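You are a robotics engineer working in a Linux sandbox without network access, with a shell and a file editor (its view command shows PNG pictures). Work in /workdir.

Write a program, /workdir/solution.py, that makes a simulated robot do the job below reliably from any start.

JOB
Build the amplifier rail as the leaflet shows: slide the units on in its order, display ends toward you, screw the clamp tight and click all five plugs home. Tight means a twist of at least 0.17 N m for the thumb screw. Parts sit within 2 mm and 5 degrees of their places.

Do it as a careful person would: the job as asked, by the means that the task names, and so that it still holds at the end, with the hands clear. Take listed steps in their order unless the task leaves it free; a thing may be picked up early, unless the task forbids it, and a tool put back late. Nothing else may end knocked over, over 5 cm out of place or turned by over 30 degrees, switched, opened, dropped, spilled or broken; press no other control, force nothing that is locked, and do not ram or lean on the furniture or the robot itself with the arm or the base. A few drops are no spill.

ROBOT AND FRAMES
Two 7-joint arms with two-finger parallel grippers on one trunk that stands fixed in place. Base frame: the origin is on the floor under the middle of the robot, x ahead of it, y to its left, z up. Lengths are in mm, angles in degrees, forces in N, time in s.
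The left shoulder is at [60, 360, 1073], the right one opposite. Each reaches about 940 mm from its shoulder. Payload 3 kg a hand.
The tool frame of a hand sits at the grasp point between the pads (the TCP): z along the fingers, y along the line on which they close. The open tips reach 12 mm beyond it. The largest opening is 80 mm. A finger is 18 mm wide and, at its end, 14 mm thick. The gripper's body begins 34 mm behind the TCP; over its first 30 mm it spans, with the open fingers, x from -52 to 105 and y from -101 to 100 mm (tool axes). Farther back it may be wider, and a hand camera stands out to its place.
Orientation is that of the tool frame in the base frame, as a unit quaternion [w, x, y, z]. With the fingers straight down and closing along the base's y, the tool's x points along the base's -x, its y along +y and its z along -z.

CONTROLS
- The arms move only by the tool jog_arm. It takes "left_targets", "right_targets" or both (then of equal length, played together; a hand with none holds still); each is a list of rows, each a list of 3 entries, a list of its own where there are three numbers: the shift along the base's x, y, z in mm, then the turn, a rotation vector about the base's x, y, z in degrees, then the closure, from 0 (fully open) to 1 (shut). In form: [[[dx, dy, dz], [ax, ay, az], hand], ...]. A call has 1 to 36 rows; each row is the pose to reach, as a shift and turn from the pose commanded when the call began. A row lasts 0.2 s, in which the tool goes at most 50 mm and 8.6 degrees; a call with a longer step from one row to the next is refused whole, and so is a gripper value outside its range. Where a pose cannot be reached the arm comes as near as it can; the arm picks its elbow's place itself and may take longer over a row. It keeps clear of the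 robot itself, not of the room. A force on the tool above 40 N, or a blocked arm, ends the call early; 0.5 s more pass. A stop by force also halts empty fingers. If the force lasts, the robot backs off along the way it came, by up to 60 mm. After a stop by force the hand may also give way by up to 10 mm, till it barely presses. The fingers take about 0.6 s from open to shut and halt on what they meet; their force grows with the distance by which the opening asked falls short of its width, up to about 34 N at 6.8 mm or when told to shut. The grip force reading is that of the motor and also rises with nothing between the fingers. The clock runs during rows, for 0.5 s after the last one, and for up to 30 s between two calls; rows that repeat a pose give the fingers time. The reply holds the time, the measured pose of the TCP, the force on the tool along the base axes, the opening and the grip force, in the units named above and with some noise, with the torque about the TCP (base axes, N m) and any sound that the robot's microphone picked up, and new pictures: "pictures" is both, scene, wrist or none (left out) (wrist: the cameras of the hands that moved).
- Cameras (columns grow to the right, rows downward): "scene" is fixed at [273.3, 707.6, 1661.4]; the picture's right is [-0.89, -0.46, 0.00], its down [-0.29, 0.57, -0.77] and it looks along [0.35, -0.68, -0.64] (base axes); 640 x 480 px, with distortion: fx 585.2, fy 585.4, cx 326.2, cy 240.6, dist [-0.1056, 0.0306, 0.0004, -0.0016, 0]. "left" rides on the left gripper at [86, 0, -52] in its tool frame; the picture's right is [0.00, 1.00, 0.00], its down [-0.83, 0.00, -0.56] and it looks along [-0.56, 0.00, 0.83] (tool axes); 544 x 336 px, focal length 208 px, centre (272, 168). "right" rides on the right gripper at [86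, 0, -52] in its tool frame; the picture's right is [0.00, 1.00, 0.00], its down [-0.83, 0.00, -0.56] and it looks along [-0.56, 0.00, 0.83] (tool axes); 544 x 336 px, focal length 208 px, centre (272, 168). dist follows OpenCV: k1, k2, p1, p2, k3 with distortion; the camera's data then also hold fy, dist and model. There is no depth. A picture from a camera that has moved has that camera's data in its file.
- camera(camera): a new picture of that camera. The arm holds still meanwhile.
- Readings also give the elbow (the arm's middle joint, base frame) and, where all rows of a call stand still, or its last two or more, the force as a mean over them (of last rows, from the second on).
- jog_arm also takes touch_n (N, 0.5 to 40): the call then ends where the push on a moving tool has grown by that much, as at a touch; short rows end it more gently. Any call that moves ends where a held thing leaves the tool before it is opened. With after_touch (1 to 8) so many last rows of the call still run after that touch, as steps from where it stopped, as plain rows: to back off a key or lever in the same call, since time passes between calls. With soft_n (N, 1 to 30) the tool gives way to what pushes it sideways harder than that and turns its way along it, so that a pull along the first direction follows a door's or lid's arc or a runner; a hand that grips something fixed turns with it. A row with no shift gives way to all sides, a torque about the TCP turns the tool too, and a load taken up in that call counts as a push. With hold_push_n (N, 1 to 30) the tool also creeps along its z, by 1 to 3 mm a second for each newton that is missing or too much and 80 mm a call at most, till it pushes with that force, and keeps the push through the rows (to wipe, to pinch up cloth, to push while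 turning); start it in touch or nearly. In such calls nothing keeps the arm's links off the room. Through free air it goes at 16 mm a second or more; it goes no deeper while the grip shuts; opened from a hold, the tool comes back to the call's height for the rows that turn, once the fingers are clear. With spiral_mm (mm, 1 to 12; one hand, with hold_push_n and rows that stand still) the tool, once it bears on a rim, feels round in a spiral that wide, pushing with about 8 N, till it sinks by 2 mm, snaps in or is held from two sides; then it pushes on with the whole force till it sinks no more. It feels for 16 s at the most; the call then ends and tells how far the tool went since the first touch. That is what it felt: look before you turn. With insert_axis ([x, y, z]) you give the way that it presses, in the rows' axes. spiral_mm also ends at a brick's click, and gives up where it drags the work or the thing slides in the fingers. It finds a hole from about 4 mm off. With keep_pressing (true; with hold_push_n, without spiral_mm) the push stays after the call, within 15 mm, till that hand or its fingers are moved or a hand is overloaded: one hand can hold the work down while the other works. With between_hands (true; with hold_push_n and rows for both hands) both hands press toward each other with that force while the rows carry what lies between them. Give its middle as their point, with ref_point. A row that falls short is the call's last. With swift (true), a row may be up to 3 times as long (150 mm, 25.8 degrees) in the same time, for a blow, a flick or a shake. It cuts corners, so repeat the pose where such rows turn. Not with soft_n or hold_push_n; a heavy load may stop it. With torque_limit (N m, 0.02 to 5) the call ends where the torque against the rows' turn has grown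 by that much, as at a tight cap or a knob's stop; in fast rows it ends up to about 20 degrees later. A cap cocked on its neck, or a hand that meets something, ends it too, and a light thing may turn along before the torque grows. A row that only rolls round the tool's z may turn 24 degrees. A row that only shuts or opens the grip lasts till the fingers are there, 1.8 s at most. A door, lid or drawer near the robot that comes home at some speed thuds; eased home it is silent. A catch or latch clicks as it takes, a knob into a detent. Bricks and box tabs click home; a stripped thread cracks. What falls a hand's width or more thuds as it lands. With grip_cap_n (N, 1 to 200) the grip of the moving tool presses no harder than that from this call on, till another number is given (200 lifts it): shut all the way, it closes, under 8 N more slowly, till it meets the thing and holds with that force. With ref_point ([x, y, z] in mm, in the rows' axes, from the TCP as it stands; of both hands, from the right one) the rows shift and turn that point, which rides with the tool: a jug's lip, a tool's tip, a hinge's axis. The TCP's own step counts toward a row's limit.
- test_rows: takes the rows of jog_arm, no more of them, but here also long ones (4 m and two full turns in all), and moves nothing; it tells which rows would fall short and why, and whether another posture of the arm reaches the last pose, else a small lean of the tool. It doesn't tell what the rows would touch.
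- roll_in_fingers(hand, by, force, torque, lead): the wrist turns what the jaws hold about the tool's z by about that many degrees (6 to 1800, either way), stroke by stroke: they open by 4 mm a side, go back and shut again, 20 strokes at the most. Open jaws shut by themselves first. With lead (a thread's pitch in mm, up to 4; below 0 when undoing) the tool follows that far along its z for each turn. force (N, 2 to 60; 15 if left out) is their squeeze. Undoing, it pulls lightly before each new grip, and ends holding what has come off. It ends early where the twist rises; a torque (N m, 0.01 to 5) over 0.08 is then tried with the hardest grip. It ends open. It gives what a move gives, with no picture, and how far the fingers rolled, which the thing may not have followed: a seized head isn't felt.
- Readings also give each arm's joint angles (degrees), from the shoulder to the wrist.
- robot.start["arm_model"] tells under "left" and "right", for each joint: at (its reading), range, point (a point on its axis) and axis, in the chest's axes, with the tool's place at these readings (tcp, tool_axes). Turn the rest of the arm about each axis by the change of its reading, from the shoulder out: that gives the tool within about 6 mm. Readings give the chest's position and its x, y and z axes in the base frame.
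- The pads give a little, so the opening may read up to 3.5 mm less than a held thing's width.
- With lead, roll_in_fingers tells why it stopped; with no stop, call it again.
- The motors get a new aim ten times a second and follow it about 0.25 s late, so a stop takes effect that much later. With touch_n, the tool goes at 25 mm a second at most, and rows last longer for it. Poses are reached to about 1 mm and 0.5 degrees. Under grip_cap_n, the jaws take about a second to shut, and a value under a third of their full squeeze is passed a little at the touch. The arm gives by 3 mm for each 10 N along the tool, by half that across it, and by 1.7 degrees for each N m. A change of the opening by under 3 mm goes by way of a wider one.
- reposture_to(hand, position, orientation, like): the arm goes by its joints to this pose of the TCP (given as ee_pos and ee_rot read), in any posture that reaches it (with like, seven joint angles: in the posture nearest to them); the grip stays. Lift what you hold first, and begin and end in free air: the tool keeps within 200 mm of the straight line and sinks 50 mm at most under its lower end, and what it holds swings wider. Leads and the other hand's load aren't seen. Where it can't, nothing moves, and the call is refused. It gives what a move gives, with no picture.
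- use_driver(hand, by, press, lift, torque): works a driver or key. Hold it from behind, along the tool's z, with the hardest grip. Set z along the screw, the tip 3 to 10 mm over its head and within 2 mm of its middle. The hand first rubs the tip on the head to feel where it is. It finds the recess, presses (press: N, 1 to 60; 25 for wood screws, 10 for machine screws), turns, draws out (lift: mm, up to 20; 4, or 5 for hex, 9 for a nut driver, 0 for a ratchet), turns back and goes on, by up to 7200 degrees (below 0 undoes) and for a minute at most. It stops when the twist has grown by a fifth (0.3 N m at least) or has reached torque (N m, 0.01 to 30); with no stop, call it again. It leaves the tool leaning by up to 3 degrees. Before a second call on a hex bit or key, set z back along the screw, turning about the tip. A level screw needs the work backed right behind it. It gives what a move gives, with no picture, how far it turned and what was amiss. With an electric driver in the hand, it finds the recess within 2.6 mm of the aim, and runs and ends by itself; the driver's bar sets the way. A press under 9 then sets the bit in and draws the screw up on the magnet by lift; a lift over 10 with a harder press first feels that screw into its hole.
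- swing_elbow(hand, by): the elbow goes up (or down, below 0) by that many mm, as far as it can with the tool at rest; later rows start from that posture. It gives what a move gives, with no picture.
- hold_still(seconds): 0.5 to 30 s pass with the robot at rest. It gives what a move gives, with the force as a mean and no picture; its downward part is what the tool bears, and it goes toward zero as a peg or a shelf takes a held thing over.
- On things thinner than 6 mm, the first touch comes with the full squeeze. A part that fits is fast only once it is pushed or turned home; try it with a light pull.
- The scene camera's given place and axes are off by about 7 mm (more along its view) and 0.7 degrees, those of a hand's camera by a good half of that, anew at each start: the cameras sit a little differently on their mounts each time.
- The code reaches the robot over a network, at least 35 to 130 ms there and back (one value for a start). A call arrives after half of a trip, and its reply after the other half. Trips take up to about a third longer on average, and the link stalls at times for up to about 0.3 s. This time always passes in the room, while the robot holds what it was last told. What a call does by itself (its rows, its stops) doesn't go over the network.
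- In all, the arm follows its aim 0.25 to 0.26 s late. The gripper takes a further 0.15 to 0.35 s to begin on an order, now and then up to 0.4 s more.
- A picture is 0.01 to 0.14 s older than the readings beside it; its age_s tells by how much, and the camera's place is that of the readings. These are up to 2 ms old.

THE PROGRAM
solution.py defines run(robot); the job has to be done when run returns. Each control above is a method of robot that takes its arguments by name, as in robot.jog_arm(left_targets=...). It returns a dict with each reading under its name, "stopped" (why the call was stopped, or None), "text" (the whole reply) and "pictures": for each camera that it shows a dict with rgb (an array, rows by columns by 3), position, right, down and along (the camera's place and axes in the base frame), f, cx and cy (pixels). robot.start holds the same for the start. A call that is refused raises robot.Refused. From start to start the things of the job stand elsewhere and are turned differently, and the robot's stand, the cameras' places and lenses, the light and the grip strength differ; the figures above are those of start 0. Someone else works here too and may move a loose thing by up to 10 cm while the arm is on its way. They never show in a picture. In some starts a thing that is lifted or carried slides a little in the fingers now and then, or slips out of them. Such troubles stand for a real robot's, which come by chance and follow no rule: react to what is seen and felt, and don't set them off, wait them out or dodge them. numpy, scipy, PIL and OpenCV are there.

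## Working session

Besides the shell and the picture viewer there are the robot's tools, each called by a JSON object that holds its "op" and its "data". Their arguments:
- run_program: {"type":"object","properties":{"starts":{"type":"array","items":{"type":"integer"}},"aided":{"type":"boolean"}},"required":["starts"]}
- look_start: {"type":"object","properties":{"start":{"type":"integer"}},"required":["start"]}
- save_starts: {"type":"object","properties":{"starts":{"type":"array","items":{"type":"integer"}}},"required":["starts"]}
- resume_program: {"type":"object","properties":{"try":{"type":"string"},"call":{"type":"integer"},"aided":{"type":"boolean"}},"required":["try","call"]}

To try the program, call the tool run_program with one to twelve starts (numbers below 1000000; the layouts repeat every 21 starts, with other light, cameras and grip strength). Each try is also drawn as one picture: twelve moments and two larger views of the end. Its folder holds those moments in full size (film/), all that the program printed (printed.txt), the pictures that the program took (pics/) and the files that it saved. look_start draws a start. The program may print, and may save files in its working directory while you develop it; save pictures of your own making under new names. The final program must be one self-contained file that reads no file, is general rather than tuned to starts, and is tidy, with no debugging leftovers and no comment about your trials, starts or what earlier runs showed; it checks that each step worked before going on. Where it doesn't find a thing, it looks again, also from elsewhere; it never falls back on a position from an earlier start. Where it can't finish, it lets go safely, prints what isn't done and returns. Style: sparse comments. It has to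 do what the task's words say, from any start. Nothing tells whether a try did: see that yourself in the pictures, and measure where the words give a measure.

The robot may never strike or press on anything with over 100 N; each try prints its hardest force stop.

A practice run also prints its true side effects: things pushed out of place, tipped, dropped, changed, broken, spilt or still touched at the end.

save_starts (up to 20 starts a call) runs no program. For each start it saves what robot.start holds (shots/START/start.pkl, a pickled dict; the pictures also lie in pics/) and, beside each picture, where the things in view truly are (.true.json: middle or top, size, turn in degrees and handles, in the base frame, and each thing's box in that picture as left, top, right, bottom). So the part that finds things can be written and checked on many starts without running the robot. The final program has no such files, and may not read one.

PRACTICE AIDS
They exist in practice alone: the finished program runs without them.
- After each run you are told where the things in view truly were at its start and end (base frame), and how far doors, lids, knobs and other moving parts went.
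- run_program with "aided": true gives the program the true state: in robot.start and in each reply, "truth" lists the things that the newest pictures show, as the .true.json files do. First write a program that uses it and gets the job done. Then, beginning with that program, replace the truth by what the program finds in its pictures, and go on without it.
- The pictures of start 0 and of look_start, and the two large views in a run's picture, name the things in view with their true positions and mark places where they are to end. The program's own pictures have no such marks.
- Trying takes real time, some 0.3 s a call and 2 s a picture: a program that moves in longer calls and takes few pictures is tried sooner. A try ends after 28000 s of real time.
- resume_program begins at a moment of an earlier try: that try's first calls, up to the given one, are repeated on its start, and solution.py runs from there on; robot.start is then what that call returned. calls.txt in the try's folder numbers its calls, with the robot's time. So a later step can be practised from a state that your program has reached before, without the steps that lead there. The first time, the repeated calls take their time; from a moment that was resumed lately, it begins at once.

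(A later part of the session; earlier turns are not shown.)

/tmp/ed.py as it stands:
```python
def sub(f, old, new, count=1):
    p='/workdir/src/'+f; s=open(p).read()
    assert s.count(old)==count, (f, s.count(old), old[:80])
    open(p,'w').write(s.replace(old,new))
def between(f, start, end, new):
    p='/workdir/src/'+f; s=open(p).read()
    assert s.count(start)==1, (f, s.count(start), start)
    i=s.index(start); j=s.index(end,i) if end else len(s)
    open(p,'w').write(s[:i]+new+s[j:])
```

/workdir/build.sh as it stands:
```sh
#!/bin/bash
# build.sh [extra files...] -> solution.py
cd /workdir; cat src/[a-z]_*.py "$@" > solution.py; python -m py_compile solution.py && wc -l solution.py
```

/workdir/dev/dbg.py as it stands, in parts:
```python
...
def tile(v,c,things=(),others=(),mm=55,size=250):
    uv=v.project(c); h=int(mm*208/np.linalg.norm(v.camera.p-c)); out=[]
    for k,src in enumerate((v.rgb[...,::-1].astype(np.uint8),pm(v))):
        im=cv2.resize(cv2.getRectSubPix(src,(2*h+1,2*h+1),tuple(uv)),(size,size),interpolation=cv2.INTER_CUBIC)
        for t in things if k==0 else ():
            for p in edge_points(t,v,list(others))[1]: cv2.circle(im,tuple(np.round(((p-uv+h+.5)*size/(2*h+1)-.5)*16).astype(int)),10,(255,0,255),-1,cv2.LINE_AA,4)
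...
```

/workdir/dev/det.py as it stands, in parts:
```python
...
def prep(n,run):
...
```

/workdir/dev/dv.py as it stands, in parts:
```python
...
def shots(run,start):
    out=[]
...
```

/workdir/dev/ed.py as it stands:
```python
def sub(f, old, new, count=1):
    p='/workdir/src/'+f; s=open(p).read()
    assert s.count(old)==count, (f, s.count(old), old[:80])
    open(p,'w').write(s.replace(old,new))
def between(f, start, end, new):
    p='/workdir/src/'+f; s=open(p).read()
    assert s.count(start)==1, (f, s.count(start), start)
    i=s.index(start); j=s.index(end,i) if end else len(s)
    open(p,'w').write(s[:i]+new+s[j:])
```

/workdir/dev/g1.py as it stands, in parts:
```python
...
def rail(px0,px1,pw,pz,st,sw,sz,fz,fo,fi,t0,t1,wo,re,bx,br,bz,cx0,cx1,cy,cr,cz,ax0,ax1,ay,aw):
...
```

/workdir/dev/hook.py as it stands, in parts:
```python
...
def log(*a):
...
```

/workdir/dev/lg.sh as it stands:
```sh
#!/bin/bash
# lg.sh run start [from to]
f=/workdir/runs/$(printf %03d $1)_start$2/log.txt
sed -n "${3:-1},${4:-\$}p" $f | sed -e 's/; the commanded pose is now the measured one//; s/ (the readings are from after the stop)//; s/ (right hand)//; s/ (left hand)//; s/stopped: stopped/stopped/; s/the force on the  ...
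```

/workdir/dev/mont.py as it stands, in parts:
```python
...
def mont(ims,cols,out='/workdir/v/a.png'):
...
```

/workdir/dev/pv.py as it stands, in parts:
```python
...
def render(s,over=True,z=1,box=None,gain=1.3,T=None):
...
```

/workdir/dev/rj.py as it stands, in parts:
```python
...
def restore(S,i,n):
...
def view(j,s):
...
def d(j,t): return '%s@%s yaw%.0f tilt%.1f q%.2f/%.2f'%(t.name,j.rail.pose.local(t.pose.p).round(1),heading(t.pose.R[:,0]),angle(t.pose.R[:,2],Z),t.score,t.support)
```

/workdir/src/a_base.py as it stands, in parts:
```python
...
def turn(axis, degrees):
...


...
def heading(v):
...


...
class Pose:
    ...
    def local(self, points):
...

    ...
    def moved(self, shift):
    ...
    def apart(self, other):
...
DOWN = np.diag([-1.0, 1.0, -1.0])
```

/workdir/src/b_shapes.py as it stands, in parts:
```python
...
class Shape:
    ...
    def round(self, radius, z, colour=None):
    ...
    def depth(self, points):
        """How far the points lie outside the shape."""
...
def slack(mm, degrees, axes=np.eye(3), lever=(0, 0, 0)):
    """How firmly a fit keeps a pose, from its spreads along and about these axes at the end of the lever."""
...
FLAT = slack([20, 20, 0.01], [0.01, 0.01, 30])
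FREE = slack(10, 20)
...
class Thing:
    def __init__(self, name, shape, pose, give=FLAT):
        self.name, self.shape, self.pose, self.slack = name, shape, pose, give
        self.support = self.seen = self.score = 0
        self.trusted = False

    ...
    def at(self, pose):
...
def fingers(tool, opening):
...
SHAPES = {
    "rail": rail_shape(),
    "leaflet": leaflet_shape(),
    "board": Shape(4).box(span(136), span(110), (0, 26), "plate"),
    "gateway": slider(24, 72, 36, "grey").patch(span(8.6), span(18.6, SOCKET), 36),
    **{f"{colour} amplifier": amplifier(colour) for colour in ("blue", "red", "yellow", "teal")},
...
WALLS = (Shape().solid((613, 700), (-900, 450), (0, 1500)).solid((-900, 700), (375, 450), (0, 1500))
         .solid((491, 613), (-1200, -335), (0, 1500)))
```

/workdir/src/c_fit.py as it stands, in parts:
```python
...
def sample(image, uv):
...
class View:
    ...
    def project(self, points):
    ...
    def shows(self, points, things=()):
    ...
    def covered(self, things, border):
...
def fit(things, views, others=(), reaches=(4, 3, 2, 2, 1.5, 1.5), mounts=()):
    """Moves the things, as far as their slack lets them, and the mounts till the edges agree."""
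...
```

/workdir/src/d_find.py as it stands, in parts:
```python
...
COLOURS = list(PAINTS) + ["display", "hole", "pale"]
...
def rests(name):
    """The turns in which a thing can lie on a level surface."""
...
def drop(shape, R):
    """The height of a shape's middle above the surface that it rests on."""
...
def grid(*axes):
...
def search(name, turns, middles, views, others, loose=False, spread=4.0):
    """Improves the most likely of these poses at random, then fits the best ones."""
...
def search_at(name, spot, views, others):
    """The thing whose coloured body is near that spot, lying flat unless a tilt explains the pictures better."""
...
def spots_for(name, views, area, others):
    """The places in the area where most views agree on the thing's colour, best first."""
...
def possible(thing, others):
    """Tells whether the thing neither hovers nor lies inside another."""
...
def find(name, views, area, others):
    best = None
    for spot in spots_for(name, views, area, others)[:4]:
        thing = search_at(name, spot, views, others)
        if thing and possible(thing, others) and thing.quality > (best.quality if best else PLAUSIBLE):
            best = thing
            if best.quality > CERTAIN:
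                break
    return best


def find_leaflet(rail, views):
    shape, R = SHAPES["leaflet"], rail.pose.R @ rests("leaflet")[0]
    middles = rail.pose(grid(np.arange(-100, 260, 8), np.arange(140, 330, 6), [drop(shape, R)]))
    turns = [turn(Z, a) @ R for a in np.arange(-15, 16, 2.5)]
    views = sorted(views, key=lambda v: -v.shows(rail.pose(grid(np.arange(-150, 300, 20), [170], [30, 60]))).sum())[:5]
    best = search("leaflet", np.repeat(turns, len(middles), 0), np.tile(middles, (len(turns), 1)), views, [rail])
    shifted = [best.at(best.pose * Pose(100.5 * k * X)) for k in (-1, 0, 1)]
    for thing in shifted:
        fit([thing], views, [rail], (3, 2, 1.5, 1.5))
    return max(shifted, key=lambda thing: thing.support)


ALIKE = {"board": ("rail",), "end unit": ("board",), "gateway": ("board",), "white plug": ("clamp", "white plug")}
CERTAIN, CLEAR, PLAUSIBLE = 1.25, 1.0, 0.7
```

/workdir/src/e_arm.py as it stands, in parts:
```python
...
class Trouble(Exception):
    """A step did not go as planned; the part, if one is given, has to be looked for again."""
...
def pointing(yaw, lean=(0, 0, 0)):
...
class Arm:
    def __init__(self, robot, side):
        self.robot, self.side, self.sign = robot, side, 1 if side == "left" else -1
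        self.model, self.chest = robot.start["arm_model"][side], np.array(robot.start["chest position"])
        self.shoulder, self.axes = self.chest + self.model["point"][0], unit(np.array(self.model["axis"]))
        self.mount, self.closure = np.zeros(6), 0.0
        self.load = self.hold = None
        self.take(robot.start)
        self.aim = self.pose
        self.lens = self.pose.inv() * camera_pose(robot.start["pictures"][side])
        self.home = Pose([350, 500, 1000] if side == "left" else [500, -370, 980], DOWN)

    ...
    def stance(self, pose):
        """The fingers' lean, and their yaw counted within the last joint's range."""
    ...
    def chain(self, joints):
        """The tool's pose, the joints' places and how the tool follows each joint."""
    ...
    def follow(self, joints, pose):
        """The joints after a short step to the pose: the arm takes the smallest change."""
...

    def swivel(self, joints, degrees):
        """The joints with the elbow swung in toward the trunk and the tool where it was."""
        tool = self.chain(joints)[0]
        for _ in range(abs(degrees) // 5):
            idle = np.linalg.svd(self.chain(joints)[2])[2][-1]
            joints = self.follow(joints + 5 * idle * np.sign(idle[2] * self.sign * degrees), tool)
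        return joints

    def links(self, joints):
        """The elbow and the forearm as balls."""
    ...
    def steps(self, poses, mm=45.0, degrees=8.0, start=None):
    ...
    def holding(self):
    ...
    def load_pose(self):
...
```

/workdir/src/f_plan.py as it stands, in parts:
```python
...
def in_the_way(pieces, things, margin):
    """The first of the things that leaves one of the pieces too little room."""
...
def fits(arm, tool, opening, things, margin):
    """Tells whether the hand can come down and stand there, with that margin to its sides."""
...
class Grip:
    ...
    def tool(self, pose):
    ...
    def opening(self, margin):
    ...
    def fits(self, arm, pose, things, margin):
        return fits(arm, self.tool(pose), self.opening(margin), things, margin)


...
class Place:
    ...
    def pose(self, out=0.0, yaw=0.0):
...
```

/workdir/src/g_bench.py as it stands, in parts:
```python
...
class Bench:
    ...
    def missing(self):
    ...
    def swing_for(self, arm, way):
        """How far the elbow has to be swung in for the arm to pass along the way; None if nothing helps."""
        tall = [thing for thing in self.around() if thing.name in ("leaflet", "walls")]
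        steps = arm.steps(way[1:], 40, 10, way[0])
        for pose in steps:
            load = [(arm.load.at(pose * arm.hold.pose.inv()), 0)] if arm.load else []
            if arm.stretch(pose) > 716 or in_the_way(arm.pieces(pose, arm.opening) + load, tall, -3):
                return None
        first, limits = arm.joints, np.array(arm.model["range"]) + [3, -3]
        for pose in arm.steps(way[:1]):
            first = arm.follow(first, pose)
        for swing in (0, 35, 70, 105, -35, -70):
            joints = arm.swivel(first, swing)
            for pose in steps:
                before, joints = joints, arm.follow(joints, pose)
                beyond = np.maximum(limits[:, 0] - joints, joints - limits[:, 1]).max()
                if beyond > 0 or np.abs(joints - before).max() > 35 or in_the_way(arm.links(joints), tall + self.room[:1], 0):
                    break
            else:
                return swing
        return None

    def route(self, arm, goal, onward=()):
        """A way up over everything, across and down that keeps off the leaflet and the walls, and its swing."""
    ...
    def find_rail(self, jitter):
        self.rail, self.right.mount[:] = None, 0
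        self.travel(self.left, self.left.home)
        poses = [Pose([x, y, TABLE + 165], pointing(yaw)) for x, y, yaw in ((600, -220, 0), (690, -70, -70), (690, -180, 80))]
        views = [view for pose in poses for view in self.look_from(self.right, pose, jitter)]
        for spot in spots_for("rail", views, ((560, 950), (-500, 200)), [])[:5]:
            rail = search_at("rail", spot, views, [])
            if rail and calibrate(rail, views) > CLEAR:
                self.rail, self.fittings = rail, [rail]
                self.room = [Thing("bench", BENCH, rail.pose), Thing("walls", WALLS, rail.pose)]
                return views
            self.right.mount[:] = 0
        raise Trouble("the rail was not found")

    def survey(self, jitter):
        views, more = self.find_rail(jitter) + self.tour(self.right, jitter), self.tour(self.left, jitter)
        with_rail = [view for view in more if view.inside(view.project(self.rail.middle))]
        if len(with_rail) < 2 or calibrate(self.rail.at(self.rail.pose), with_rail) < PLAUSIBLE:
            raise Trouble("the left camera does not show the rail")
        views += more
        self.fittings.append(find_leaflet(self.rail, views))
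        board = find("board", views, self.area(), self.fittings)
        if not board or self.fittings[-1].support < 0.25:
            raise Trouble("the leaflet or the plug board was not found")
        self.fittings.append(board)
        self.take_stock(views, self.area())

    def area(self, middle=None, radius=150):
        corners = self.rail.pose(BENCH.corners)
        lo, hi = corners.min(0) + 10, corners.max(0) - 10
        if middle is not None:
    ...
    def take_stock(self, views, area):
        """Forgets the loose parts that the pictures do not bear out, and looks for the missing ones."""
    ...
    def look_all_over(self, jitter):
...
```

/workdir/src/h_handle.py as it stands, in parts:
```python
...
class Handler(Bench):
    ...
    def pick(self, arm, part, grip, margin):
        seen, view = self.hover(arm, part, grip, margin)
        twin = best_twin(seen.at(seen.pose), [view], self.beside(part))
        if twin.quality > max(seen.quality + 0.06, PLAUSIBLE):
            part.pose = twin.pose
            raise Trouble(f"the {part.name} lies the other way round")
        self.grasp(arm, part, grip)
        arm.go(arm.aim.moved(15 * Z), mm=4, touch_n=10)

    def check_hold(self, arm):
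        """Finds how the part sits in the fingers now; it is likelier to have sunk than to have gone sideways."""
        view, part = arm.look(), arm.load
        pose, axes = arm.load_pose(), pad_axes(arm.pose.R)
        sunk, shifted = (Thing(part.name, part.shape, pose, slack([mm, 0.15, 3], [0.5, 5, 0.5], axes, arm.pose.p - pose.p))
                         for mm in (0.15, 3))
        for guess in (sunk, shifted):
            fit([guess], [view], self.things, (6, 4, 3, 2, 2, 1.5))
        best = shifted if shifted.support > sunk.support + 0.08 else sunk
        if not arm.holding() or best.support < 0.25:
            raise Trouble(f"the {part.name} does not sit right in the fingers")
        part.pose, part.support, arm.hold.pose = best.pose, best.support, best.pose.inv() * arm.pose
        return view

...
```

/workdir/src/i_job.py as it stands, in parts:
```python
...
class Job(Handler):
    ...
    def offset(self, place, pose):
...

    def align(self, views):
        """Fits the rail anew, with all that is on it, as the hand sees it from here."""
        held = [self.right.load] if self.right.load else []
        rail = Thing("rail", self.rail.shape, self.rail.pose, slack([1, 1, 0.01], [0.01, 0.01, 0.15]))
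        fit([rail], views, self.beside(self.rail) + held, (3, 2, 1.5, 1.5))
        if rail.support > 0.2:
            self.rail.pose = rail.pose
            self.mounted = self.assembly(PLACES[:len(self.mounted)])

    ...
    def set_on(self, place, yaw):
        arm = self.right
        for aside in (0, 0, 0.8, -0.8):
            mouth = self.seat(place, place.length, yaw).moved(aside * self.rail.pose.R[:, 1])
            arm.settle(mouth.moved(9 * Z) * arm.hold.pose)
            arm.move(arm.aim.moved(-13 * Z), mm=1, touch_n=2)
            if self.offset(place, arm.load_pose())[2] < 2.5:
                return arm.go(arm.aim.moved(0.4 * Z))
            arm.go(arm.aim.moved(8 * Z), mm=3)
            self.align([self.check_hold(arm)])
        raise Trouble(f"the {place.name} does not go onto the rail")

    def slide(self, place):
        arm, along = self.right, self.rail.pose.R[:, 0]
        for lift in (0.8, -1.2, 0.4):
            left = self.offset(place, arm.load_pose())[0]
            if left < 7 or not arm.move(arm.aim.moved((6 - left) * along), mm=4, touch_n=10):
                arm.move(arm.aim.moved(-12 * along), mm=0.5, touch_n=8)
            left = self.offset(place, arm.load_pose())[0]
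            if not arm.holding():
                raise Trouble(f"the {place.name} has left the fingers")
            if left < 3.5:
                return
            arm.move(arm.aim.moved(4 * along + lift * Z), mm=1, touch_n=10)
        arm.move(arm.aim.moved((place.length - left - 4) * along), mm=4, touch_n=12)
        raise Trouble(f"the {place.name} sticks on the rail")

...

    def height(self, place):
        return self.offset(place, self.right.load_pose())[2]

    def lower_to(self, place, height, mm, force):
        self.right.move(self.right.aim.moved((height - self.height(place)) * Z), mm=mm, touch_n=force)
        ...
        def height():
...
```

View /workdir/v/a.png

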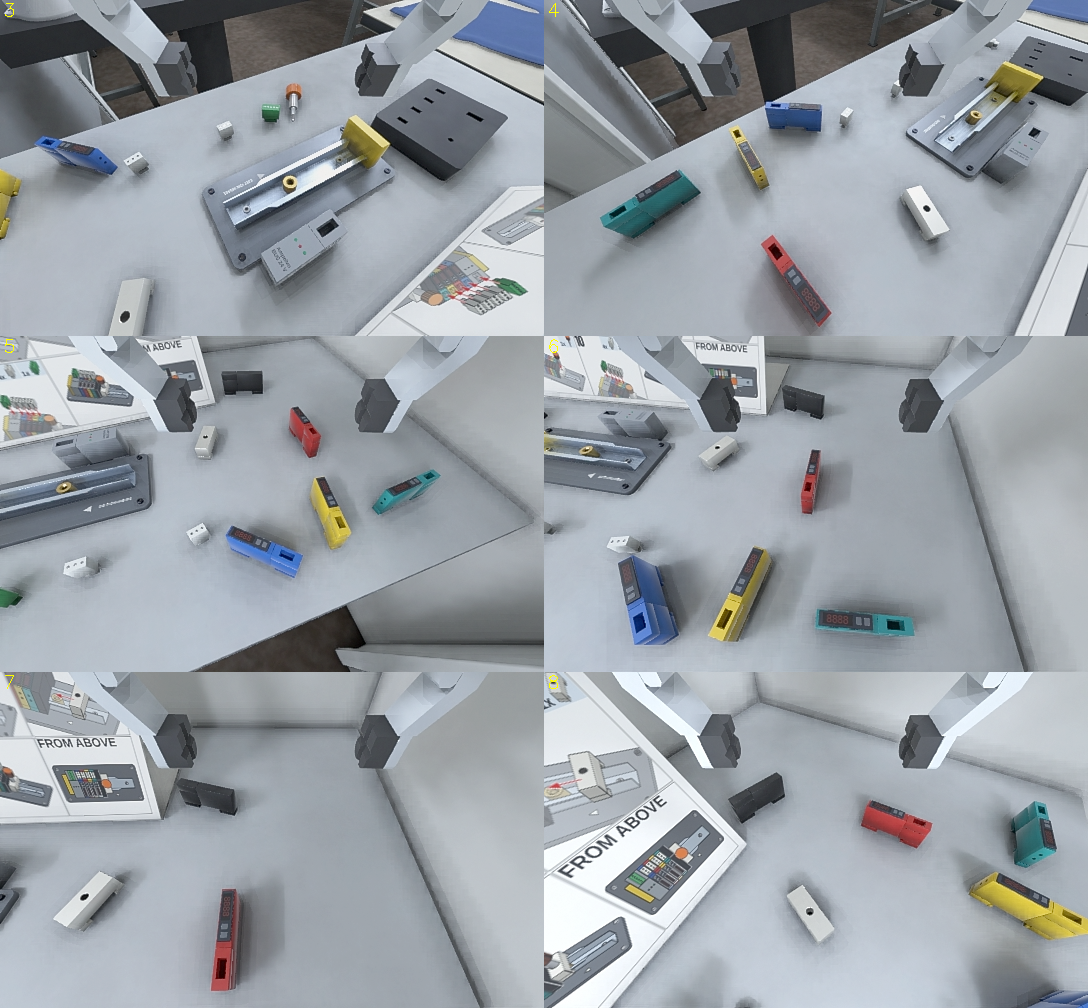

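```bash
cd /workdir/dev; cat > t10.py <<'E'
from rj import *
S=shots(26,27)
for i,s in enumerate(S[:11]): print(i,s['hand'],s['tcp'].round(),'yaw %.0f'%heading(-s['R'][:,0]),'elbow',s['elbow'],s['joints'])
j=restore(S,9,6); arm=j.right; s=S[9]; arm.joints=s['joints']; arm.aim=arm.pose=Pose(s['tcp'],s['R']); j.loose=[]
print(j.rail.pose.p, arm.model['range'])
way,swing=j.route(arm,arm.home); print([w.p.round() for w in way],swing)
for sw in (0,35,70):
  q=arm.swivel(arm.joints,sw); print('swing',sw,q.round())
  for p in arm.steps(way[1:],45,8,way[0]):
    q=arm.follow(q,p); P=arm.chain(q)[1]
    if sw==70 or p.p[0]<505: print(p.p.round(),'%.0f'%arm.stance(p)[1],q.round(),P[3].round(),P[4].round(),[round(WALLS.depth(j.rail.pose.local([t.pose.p]))[0]-r) for t,r in arm.links(q)])
E
python t10.py; sed -n 18,32p ../runs/026_start27/calls.txt
```

```text
0 right [ 600. -220.  906.] yaw 0 elbow [ 220.2 -330.3 1359.3] [  6.2  15.3   8.4 125.4  -3.5  39.5  17. ]
1 right [689. -69. 905.] yaw -70 elbow [ 286.5 -249.6 1282.6] [25.6 35.7 -0.9 92.   0.7 52.5 94.3]
2 right [ 690. -181.  905.] yaw 80 elbow [ 291.7 -345.7 1302.5] [ -4.9  31.4  23.2 102.7 -15.9  48.9 -54.3]
3 right [ 737. -157.  900.] yaw 150 elbow [ 332.6 -359.  1253.6] [  -9.4   43.7   33.2   87.3  -26.7   57.3 -118.7]
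4 right [ 687. -377.  902.] yaw 140 elbow [ 270.1 -380.5 1324.2] [  -8.8   25.5    7.7  110.    -4.6   44.7 -138.8]
5 right [ 586. -337.  900.] yaw -20 elbow [ 199.4 -337.  1365.7] [ 15.2  11.6 -12.6 132.2   4.3  36.4  19.2]
6 right [ 655. -457.  902.] yaw 10 elbow [ 257.2 -368.5 1333.5] [  4.2  22.5 -13.9 115.4   7.7  43.  -24.6]
7 right [ 797. -477.  900.] yaw -0 elbow [ 347.6 -380.  1231.6] [  0.2  47.1 -13.1  74.2  11.   59.8 -14.3]
8 right [ 776. -336.  900.] yaw -60 elbow [ 324.8 -299.6 1256.6] [ 19.   42.4 -21.9  84.7  17.6  56.1  52.3]
9 right [604. -98. 901.] yaw -30 elbow [ 222.4 -245.7 1334.6] [ 40.9  23.  -15.8 115.1   8.8  43.1  49.9]
10 right [ 597. -209.  896.] yaw 4 elbow [ 197.1 -216.8 1333.5] [ 66.   25.9 -50.9 124.   29.5  43.2  -8.1]
[725.16133884 -36.95099056 740.00020401] [[-164.0, 164.0], [-99.0, 99.0], [-164.0, 164.0], [6.0, 174.0], [-164.0, 164.0], [-33.0, 179.0], [-209.0, 119.0]]
[array([604., -98., 901.]), array([ 500., -370.,  980.]), array([ 500., -370.,  980.])] 70
swing 0 [ 41.  23. -16. 115.   9.  43.  50.]
[ 500. -370.  980.] 0 [ 27. -12. -28. 146.  -8.  46.   5.] [  81. -393. 1397.] [ 412. -377. 1187.] [11, 72, 76, 80, 85]
[ 500. -370.  980.] 0 [ 27. -12. -28. 146.  -8.  46.   5.] [  81. -393. 1397.] [ 412. -377. 1187.] [11, 72, 76, 80, 85]
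swing 35 [ 61.  28. -38. 114.  23.  46.  40.]
[ 500. -370.  980.] 0 [ 52. -18. -54. 145. -20.  48.  13.] [  81. -442. 1389.] [ 414. -391. 1187.] [-37, 32, 45, 57, 72]
[ 500. -370.  980.] 0 [ 52. -18. -54. 145. -20.  48.  13.] [  81. -442. 1389.] [ 414. -391. 1187.] [-37, 32, 45, 57, 72]
swing 70 [ 78.  38. -57. 113.  41.  52.  30.]
[ 589. -137.  912.] -26 [ 80.  32. -60. 120.  38.  50.  24.] [ 165. -171. 1318.] [ 501. -133. 1119.] [233, 300, 309, 319, 342]
[ 574. -176.  923.] -21 [ 83.  27. -65. 126.  34.  48.  18.] [ 155. -196. 1339.] [ 487. -170. 1130.] [208, 272, 278, 284, 303]
[ 559. -215.  935.] -17 [ 87.  21. -72. 131.  28.  46.  13.] [ 145. -226. 1358.] [ 472. -209. 1142.] [178, 239, 243, 248, 262]
[ 545. -253.  946.] -13 [ 95.  14. -82. 136.  21.  44.  10.] [ 134. -264. 1376.] [ 457. -249. 1153.] [140, 201, 204, 208, 219]
[ 530. -292.  957.] -9 [ 113.   12. -104.  140.   17.   44.    4.] [ 115. -285. 1386.] [ 441. -285. 1167.] [119, 176, 176, 176, 181]
[ 515. -331.  969.] -4 [ 119.   16. -115.  143.   21.   46.   -7.] [  99. -276. 1386.] [ 428. -313. 1176.] [128, 176, 166, 157, 150]
[ 500. -370.  980.] 0 [ 122.   20. -123.  145.   22.   48.  -18.] [  85. -269. 1386.] [ 416. -343. 1187.] [135, 174, 155, 136, 119]
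[ 500. -370.  980.] 0 [ 122.   20. -123.  145.   22.   48.  -18.] [  86. -269. 1386.] [ 416. -343. 1187.] [135, 173, 155, 136, 119]
18 31.5 s jog_arm
19 36.9 s jog_arm
20 37.0 s camera
21 38.2 s jog_arm
22 40.2 s jog_arm
23 40.3 s camera
24 41.5 s jog_arm
25 43.5 s jog_arm
26 43.5 s camera
27 44.7 s jog_arm
28 47.5 s jog_arm
29 47.6 s camera
30 48.7 s jog_arm
31 51.3 s jog_arm
32 51.4 s camera
```

```bash
cd /workdir/dev; cat > t11.py <<'E'
from rj import *
S=shots(26,29); j=restore(S,17,8); print([d(j,t) for t in j.fittings])
j.loose=[]; V=[view(j,s) for s in S[:16]]
ims=[]
for v in V[5:9]:
    m=v.covered(j.fittings[1:2],2); im=v.rgb[...,::-1].astype(np.uint8).copy(); im[m]//=2; im[...,2]=np.maximum(im[...,2],v.paints[COLOURS.index('black')]); ims.append(cv2.rotate(im,cv2.ROTATE_180))
mont(ims,2)
print(np.round([j.rail.pose.local(p) for p in spots_for('end unit',V,j.area(),j.fittings)[:8]]))
t=search_at('end unit',np.array([941,-393,758.]),V,j.fittings); print(t and d(j,t), possible(t,j.fittings))
E
python t11.py
```

```text
['rail@[0. 0. 0.] yaw-90 tilt0.0 q0.00/0.00', 'leaflet@[199.  146.2   0. ] yaw-87 tilt30.0 q0.00/0.00', 'board@[-127.7   18.4    0. ] yaw98 tilt0.0 q0.00/0.00']
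[[ 278.   33.    6.]
 [ 458. -130.    6.]
 [ 378. -131.   15.]
 [ 402.   21.   45.]
 [ 162.   57.   45.]
 [ -18.  -40.   15.]
 [ 278. -131.   24.]
 [  18.   24.   24.]]Traceback (most recent call last):
  File "/workdir/dev/t11.py", line 9, in <module>
    t=search_at('end unit',np.array([941,-393,758.]),V,j.fittings); print(t and d(j,t), possible(t,j.fittings))
                                                                                        ~~~~~~~~^^^^^^^^^^^^^^
  File "/workdir/src/d_find.py", line 258, in possible
    inside = [other.shape.depth(other.pose.local([thing.middle]))[0] < 2.5 for other in others if other.name != "rail"]
                                                  ^^^^^^^^^^^^
AttributeError: 'NoneType' object has no attribute 'middle'
```

View /workdir/v/a.png

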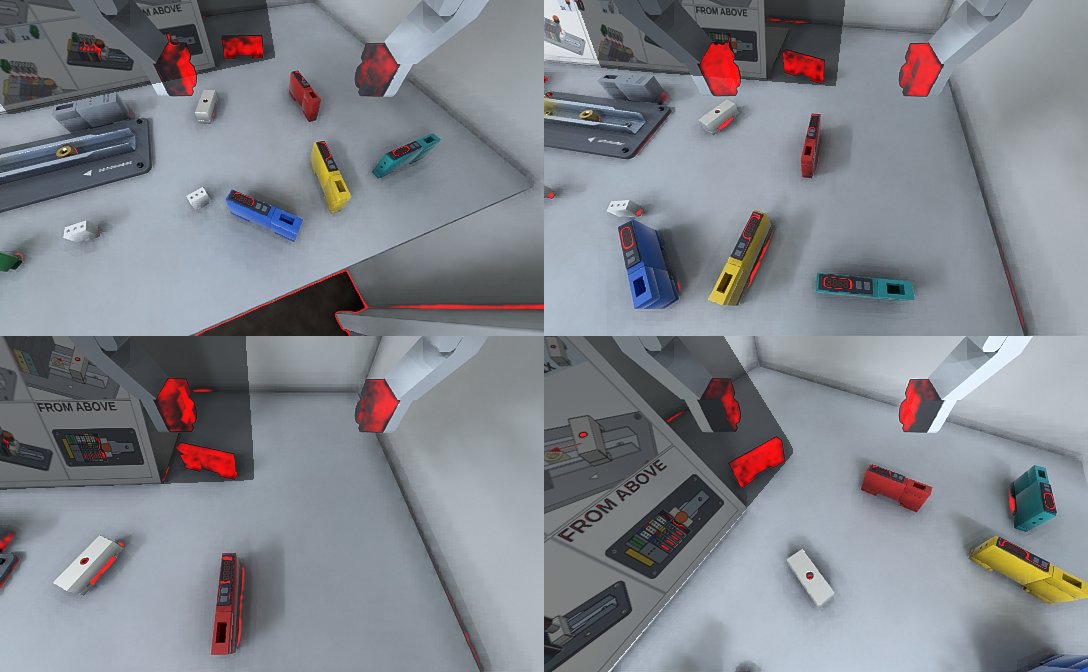

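```bash
cd /workdir/dev; cat > t12.py <<'E'
from det import *
from rj import restore,view,d
def sets():
    for n in (31,27,29,22):
        S=shots(26,n); k=next(i for i,s in enumerate(S) if len(s['fittings'])==3); j=restore(S,k,n%21); L=j.fittings[1]; j.loose=[]; j.fittings=j.fittings[:1]
        V=[]
        for s in S[k-16:k]: s['mount']=(S[k]['mount'] if s['hand']==S[k]['hand'] else S[k-1]['mount']*0+{31:[4.46,1.9,-1.44,-0.26,0.37,0]}.get(n,0)); V.append(view(j,s))
        yield n,j.rail,V,L
    for n in (1,3,4,5,6,8,9,10):
        S,b,V,T=prep(n,23 if n==3 else 24); yield n,b.rail,V,find_leaflet(b.rail,V)
for n,rail,V,L in sets():
    out=[]
    for k in (-1,0,1):
        t=L.at(L.pose*Pose(100.5*k*X)); fit([t],V,[rail],(3,2,1.5,1.5))
        out.append('%.2f'%t.support)
    w=[]
    for k in range(-3,3):
        pts=L.pose(grid(np.linspace(10,90,12)+100.5*k,[0],np.linspace(3,60,12))); vals=[]
        for v in V:
            ok=v.shows(pts,[rail]); u,vv=(v.project(pts[ok])+.5).astype(int).T; vals+=list(v.paints[COLOURS.index('white'),vv,u]/255)
        w.append('%.2f(%d)'%(np.mean(vals) if vals else -1,len(vals)//144))
    print(n,rail.pose.local(L.pose.p).round(),out,' '.join(w),flush=True)
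E
python t12.py
```

```text
31 [101. 150.   0.] ['0.31', '0.40', '0.32'] 0.12(5) 0.49(6) 0.32(8) 0.39(8) 0.33(8) 0.07(6)
27 [107. 139.  -0.] ['0.24', '0.28', '0.23'] 0.05(7) 0.46(8) 0.34(8) 0.40(7) 0.33(7) 0.13(6)
29 [199. 146.   0.] ['0.34', '0.31', '0.27'] 0.44(6) 0.30(9) 0.31(8) 0.29(7) 0.03(7) 0.03(5)
22 [ 37. 130.  -0.] ['0.27', '0.37', '0.29'] 0.04(6) 0.44(5) 0.32(6) 0.36(9) 0.32(8) 0.05(8)
1 [ 38. 130.  -0.] ['0.33', '0.43', '0.33'] 0.04(5) 0.40(4) 0.30(7) 0.38(8) 0.28(7) 0.03(7)
3 [ 74. 115.  -0.] ['0.33', '0.43', '0.35'] 0.06(5) 0.45(5) 0.34(10) 0.47(8) 0.32(7) 0.05(5)
4 [131.  81.  -0.] ['0.34', '0.42', '0.34'] 0.03(4) 0.43(8) 0.38(10) 0.46(9) 0.27(7) 0.07(5)
5 [ 21. 133.  -0.] ['0.35', '0.42', '0.34'] 0.03(5) 0.44(3) 0.35(6) 0.39(9) 0.32(7) 0.04(6)
6 [106. 129.  -0.] ['0.33', '0.43', '0.35'] 0.04(4) 0.41(6) 0.30(9) 0.46(7) 0.33(7) 0.04(5)
8 [ 88. 127.  -0.] ['0.33', '0.42', '0.35'] 0.06(4) 0.44(5) 0.33(9) 0.45(7) 0.35(7) 0.01(5)
9 [126. 126.  -0.] ['0.37', '0.47', '0.36'] 0.04(4) 0.43(8) 0.33(9) 0.37(7) 0.29(6) 0.03(5)
10 [100. 150.   0.] ['0.30', '0.35', '0.30'] 0.12(5) 0.52(7) 0.35(9) 0.47(9) 0.33(9) 0.07(6)
```

```bash
cd /workdir; cat > /tmp/p2.py <<'E'
import sys; sys.path.insert(0,'/workdir/dev')
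from ed import *
between('d_find.py','def find_leaflet(','ALIKE = {','''def find_leaflet(rail, views):
    """Its panels repeat and its edge is a double line, so shifted fits are weighed against each other."""
    shape, R = SHAPES["leaflet"], rail.pose.R @ rests("leaflet")[0]

    def whiteness(leaflet):
        points = leaflet.pose(grid(np.arange(-200, 201, 8), [0], np.arange(3, 60, 5)))
        paper = [sample(view.paints[COLOURS.index("white")], view.project(points))[view.shows(points, [rail])] for view in views]
        return np.concatenate(paper + [[0]]).mean() / 255

    middles = rail.pose(grid(np.arange(-100, 260, 8), np.arange(140, 330, 6), [drop(shape, R)]))
    turns = [turn(Z, a) @ R for a in np.arange(-15, 16, 2.5)]
    near = sorted(views, key=lambda v: -v.shows(rail.pose(grid(np.arange(-150, 300, 20), [170], [30, 60]))).sum())[:5]
    best = search("leaflet", np.repeat(turns, len(middles), 0), np.tile(middles, (len(turns), 1)), near, [rail])
    for shifts in (grid([-201, -100.5, 0, 100.5, 201], [0], [0]), grid([-5, 0, 5], [-10, -5, 0, 5, 10], [0])):
        shifted = [best.at(best.pose.moved(turn(Z, heading(best.pose.R[:, 0])) @ shift)) for shift in shifts]
        for thing in shifted:
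            fit([thing], views, [rail], (3, 2, 1.5, 1.5))
        best = max(shifted, key=lambda thing: thing.support + whiteness(thing))
    return best


''')
sub('d_find.py','''        if thing and possible(thing, others) and thing.quality > (best.quality if best else PLAUSIBLE):
''','''        if not thing or not possible(thing, others):
            continue
        if thing.quality > max(best.quality if best else 0, PLAUSIBLE + 0.15 * (thing.slack is FREE)):
''')
sub('b_shapes.py','self.trusted = False','self.trusted = self.reversed = False')
sub('f_plan.py','''        return fits(arm, self.tool(pose), self.opening(margin), things, margin)
''','''        """Tells whether there is room for the open hand, and the pads shut on nothing else."""
        shut = [(finger, 0) for finger in fingers(pose * self.pose, self.width - 1)]
        others = [thing for thing in things if thing.pose is not pose]
        return fits(arm, self.tool(pose), self.opening(margin), things, margin) and not in_the_way(shut, others, min(margin, 0.5))
''')
sub('g_bench.py','''        for swing in (0, 35, 70, 105, -35, -70):''','''        for swing in (0, 35, -35, 70, -70, 105, -105):''')
sub('g_bench.py','''                before, joints = joints, arm.follow(joints, pose)
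                beyond = np.maximum(limits[:, 0] - joints, joints - limits[:, 1]).max()
                if beyond > 0 or np.abs(joints - before).max() > 35 or in_the_way(arm.links(joints), tall + self.room[:1], 0):
''','''                before, joints = joints, arm.follow(joints, pose)
                if not arm.predictable(before, joints) or in_the_way(arm.links(joints), tall + self.room[:1], 0):
''')
sub('g_bench.py','''        first, limits = arm.joints, np.array(arm.model["range"]) + [3, -3]
''','''        first = arm.joints
''')
sub('e_arm.py','''    def swivel(self''','''    def predictable(self, before, joints):
        """Tells whether a step keeps off the joints' limits and off postures in which the elbow may swing out."""
        low, high = np.transpose(self.model["range"])
        lined_up = joints[1] < 22 and abs(joints[2]) > 45
        return ((low + 3 < joints) & (joints < high - 3)).all() and np.abs(joints - before).max() < 30 and not lined_up

    def swivel(self''')
sub('e_arm.py','self.home = Pose([350, 500, 1000] if side == "left" else [500, -370, 980], DOWN)','self.home = Pose([350, 500, 1000] if side == "left" else [600, -350, 940], DOWN)')
sub('g_bench.py','''                self.rail, self.fittings = rail, [rail]
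''','''                self.rail, self.fittings, self.right.home = rail, [rail], rail.pose * Pose([350, -90, 190], pointing(90))
''')
sub('g_bench.py','''        self.take_stock(views, self.area())

    def area''','''        self.take_stock(views, self.area())
        if self.missing():
            self.look_all_over(15)

    def area''')
sub('h_handle.py','''        if twin.quality > max(seen.quality + 0.06, PLAUSIBLE):
            part.pose = twin.pose
''','''        if twin.quality > max(seen.quality + 0.06, PLAUSIBLE) and part.slack is FLAT and not part.reversed:
            part.pose, part.reversed = twin.pose, True
''')
sub('h_handle.py','slack([mm, 0.15, 3], [0.5, 5, 0.5], axes','slack([mm, 1, 3], [0.5, 5, 0.5], axes')
sub('h_handle.py','for mm in (0.15, 3))','for mm in (0.1, 3))')
sub('h_handle.py','shifted.support > sunk.support + 0.08','shifted.support > sunk.support + 0.12')
sub('i_job.py','if self.offset(place, arm.load_pose())[2] < 2.5:','if self.height(place) < 1.5:')
sub('i_job.py','''            if not arm.holding():
                raise Trouble(f"the {place.name} has left the fingers")
''','''            if not arm.holding() or self.height(place) > 3.5:
                raise Trouble(f"the {place.name} does not run on the rail")
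''')
sub('i_job.py','''    def height(self, place):
        return self.offset(place, self.right.load_pose())[2]

''','')
sub('i_job.py','''    def align(self''','''    def height(self, place):
        return self.offset(place, self.right.load_pose())[2]

    def align(self''')
E
python /tmp/p2.py; cat >> dev/hook.py <<'E'
_move = Arm.move
def move(self, *poses, **k):
    q = self.joints; far = poses[-1].apart(self.aim)
    if far[0] > 60 or far[1] > 20:
        for p in self.steps(poses): q = self.follow(q, p)
    r = _move(self, *poses, **k)
    if (far[0] > 60 or far[1] > 20) and not r and np.linalg.norm(self.chain(q)[1][3] - self.elbow) > 20: log('ELBOW', self.side, 'predicted', self.chain(q)[1][3].round(), 'is', self.elbow, q.round(), self.joints.round())
    return r
Arm.move = move
E
./build.sh dev/hook.py; cd dev; python - <<'E'
import re
s=open('t12.py').read()
s=s[:s.index('for n,rail,V,L in sets():')]+'''for n,rail,V,L in sets():
    t0=time.time(); L2=find_leaflet(rail,V) if n>20 else L; print(n,rail.pose.local(L.pose.p).round(),rail.pose.local(L2.pose.p).round(),'%.1f %.2f %.0fs'%(heading(L2.pose.R[:,0]),L2.support,time.time()-t0),flush=True)
'''
open('t12.py','w').write(s)
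E
python t12.py; for n in 27 29 31 22; do grep -a "set_on" -A3 ../runs/026_start$n/log.txt | grep -a "stopped in row" | awk '{for(i=1;i<=NF;i++) if($i=="load"){print $(i+1),$(i+2),$(i+3),$(i+4)}}' | tr '\n' ' '; echo; done
```

```text
1835 solution.py
31 [101. 150.   0.] [ 97. 138.  -0.] -91.8 0.47 5s
27 [107. 139.  -0.] [110. 140.  -0.] -91.2 0.37 5s
29 [199. 146.   0.] [104. 138.   0.] -87.7 0.36 6s
22 [ 37. 130.  -0.] [ 38. 134.  -0.] -91.8 0.39 5s
1 [ 39. 130.   0.] [ 39. 130.   0.] -90.9 0.43 0s
3 [ 75. 115.  -0.] [ 75. 115.  -0.] -88.1 0.44 0s
4 [134.  81.  -0.] [134.  81.  -0.] -95.1 0.42 0s
5 [ 21. 133.  -0.] [ 21. 133.  -0.] -91.2 0.42 0s
6 [106. 129.  -0.] [106. 129.  -0.] -91.1 0.43 0s
8 [ 88. 127.  -0.] [ 88. 127.  -0.] -87.6 0.42 0s
9 [127. 126.  -0.] [127. 126.  -0.] -86.6 0.47 0s
10 [ 96. 137.  -0.] [ 96. 137.  -0.] -91.7 0.42 0s

[147.3 -0.9 14.5] F [12.2 -0.2 14.8] F [145.7 0.2 15. ] [30.3 0.2 15. ] [146.4 -0.6 15.2] F [42.5 -0.3 15.1] F [146.9 -0.2 15. ] [54.6 0.4 15. ] [145.1 0.1 15.4] F [66.9 0.7 15.7] F 
[146.1 0.6 15. ] [11.8 0.2 15.2] F [146. -0.2 15.5] F [47.4 0.4 15.5] F [145.7 -0.8 15.2] F [41.9 0.3 15.3] F [146. -0.1 14.8] F [53.2 -0.3 15. ] [146.2 0.9 15.2] F [66. 0.8 15.4] F [146. 0.3 15.1] F [78.1 0.7 15.1] F [145.5 0.1 15.1] F [92.4 -0. 15.3] F 
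[146.5 0.1 14.8] F [11.8 0.3 14.7] F [145.7 -0.4 15.2] F [30.6 -0.3 15.5] F [145.8 0.1 14.7] F [43.1 0.2 15.1] F [145.1 -0. 15.4] F [54.9 0. 15.5] F [145.4 0.9 15. ] [66. 0.8 15.3] F [146.2 -0.1 15. ] [78.2 -0. 14.8] F [145.5 0.5 14.9] F [92.9 0.5 14.9] F 
```

```bash
cd /workdir; n=$(grep -n "slide blue" runs/026_start29/log.txt | head -1 | cut -d: -f1); W=150 dev/lg.sh 26 29 $n $((n+9)); cd dev; cat > t13.py <<'E'
from rj import *
S=shots(26,27); k=next(i for i,s in enumerate(S) if len(s['fittings'])==3); j=restore(S,k,6); L=j.fittings[1]; ims=[]
for i in (k-12,k-8,k-5):
    s=S[i]; s['mount']=S[k]['mount'] if s['hand']=='right' else s['mount']
    for p in ((107,139),(106,129)):
        t=L.at(Pose(j.rail.pose([*p,0]),L.pose.R)); ims.append(render(s,True,1,None,1.0,[t]))
mont(ims,2)
E
python t13.py
```

```text
 268 slide blue amplifier on the rail
 280 > r [34.1 0.3 42.2] load [30.3 0.2 15.] F [0.4 -0.9 0.] w 71.7 elbow 153.8 | stopped in row 23: touch
 283 pic 25
 283 = None [774.88 -37.21 740.] -90.19 0s
 283 seen_in blue amplifier on the rail [view]
 283 = blue amplifier@[30. 0.3 33.5] yaw-90 tilt0 q0.83/0.85 0s
 283 slide_on red amplifier on the rail
 283 hover right red amplifier@[400.6 2.2 18.8] yaw91 tilt0 q0.79/0.64 grip[5. 0. 27.] z[0. 0. -1.] w72 3
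 294 pic 26
```

View /workdir/v/a.png

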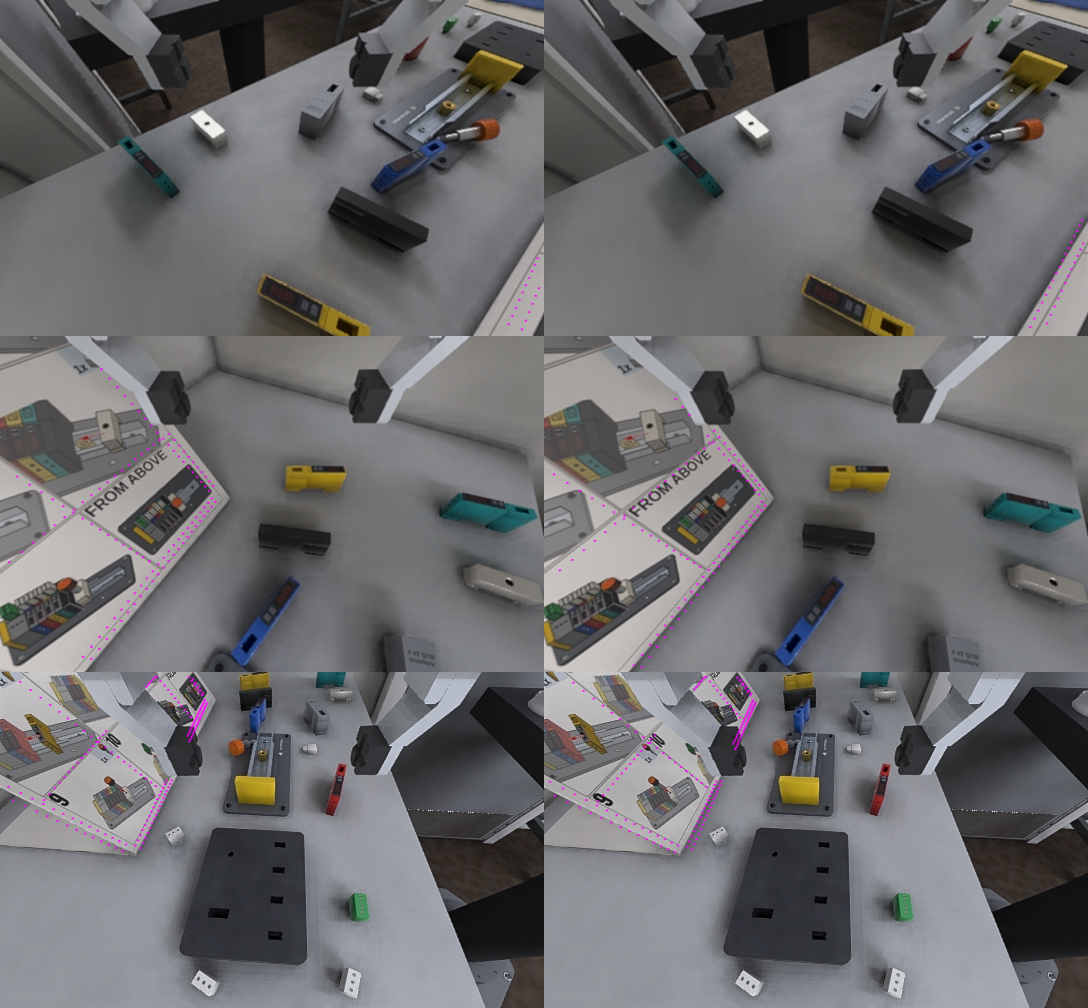

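```bash
cd /workdir; cat > /tmp/p3.py <<'E'
import sys; sys.path.insert(0,'/workdir/dev')
from ed import *
between('d_find.py','    def whiteness(leaflet):','    middles = rail.pose(grid(np.arange(-100','''    def whiteness(leaflet, heights):
        points = leaflet.pose(grid(np.arange(-200, 201, 8), [0], heights))
        paper = [sample(view.paints[COLOURS.index("white")], view.project(points))[view.shows(points, [rail])] for view in views]
        return np.concatenate(paper + [[0]]).mean() / 255

''')
sub('d_find.py','thing.support + whiteness(thing))','thing.support + whiteness(thing, [3, 5, 12, 20]) - whiteness(thing, [-3, -5]))')
E
python /tmp/p3.py; ./build.sh dev/hook.py;  n=$(grep -n "slide blue" runs/026_start31/log.txt | head -1 | cut -d: -f1); W=150 dev/lg.sh 26 31 $n $((n+7)); cd dev; python t12.py
```

```text
1835 solution.py
 280 slide blue amplifier on the rail
 286 > r [52.3 0.6 41.4] load [47.4 0.4 15.5] F [1.3 0.1 -1.] w 71.4 elbow 64.4 | stopped in row 27: touch
 295 > r [34.5 0.7 41.8] load [29.7 0.6 15.9] F [0.8 -1.9 -0.4] w 71.4 elbow 63.4 | stopped in row 25: touch
 299 pic 27
 299 = None [724.59 -87.86 740.] -89.86 0s
 299 seen_in blue amplifier on the rail [view]
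 299 = blue amplifier@[30.7 -0. 33.5] yaw-90 tilt0 q0.50/0.73 0s
31 [101. 150.   0.] [100. 148.  -0.] -91.8 0.38 5s
27 [107. 139.  -0.] [110. 140.  -0.] -91.2 0.37 5s
29 [199. 146.   0.] [104. 138.   0.] -87.7 0.36 6s
22 [ 37. 130.  -0.] [ 38. 139.  -0.] -91.6 0.36 5s
1 [ 39. 140.   0.] [ 39. 140.   0.] -91.0 0.30 0s
3 [ 79. 123.  -0.] [ 79. 123.  -0.] -88.1 0.35 0s
4 [132.  87.  -0.] [132.  87.  -0.] -95.2 0.30 0s
5 [ 26. 142.  -0.] [ 26. 142.  -0.] -91.3 0.36 0s
6 [106. 138.   0.] [106. 138.   0.] -91.4 0.31 0s
8 [ 88. 136.  -0.] [ 88. 136.  -0.] -87.7 0.33 0s
9 [126. 133.  -0.] [126. 133.  -0.] -86.7 0.40 0s
10 [100. 146.   0.] [100. 146.   0.] -91.4 0.33 0s
```

```bash
cd /workdir; cat > /tmp/p3.py <<'E'
import sys; sys.path.insert(0,'/workdir/dev')
from ed import *
between('d_find.py','def find_leaflet(','ALIKE = {','''def find_leaflet(rail, views):
    """Its panels repeat and its edge is a double line, so shifted fits are weighed against each other."""
    shape, R = SHAPES["leaflet"], rail.pose.R @ rests("leaflet")[0]

    def whiteness(leaflet):
        points, white = leaflet.pose(grid(np.arange(-200, 201, 8), [0], np.arange(3, 60, 5))), COLOURS.index("white")
        paper = [sample(view.paints[white], view.project(points))[view.shows(points, [rail])] for view in views]
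        return np.concatenate(paper + [[0]]).mean() / 255

    def shifted(leaflet, xs, ys):
        out = [leaflet.at(leaflet.pose.moved(shift)) for shift in grid(xs, ys) @ [leaflet.pose.R[:, 0], rail.pose.R[:, 1]]]
        for thing in out:
            fit([thing], views, [rail], (3, 2, 1.5, 1.5))
        return out

    middles = rail.pose(grid(np.arange(-100, 260, 8), np.arange(140, 330, 6), [drop(shape, R)]))
    turns = [turn(Z, a) @ R for a in np.arange(-15, 16, 2.5)]
    near = sorted(views, key=lambda v: -v.shows(rail.pose(grid(np.arange(-150, 300, 20), [170], [30, 60]))).sum())[:5]
    best = search("leaflet", np.repeat(turns, len(middles), 0), np.tile(middles, (len(turns), 1)), near, [rail])
    best = max(shifted(best, 100.5 * np.arange(-2, 3), [0]), key=lambda thing: thing.support + whiteness(thing))
    return max(shifted(best, [-5, 0, 5], [-15, -10, -5, 0, 5, 10]), key=lambda thing: thing.support)


''')
E
python /tmp/p3.py; ./build.sh dev/hook.py; cd dev; python t12.py
```

```text
1837 solution.py
31 [101. 150.   0.] [ 96. 138.  -0.] -91.8 0.47 7s
27 [107. 139.  -0.] [105. 129.  -0.] -91.1 0.38 6s
29 [199. 146.   0.] [104. 138.   0.] -87.7 0.36 6s
22 [ 37. 130.  -0.] [ 38. 134.  -0.] -91.8 0.39 6s
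1 [ 39. 130.   0.] [ 39. 130.   0.] -90.9 0.43 0s
3 [ 75. 115.  -0.] [ 75. 115.  -0.] -88.1 0.44 0s
4 [134.  81.  -0.] [134.  81.  -0.] -95.1 0.42 0s
5 [ 21. 133.  -0.] [ 21. 133.  -0.] -91.2 0.42 0s
6 [106. 129.  -0.] [106. 129.  -0.] -91.1 0.43 0s
8 [ 88. 127.  -0.] [ 88. 127.  -0.] -87.6 0.42 0s
9 [127. 126.  -0.] [127. 126.  -0.] -86.6 0.47 0s
10 [ 96. 137.   0.] [ 96. 137.   0.] -91.7 0.42 0s
```

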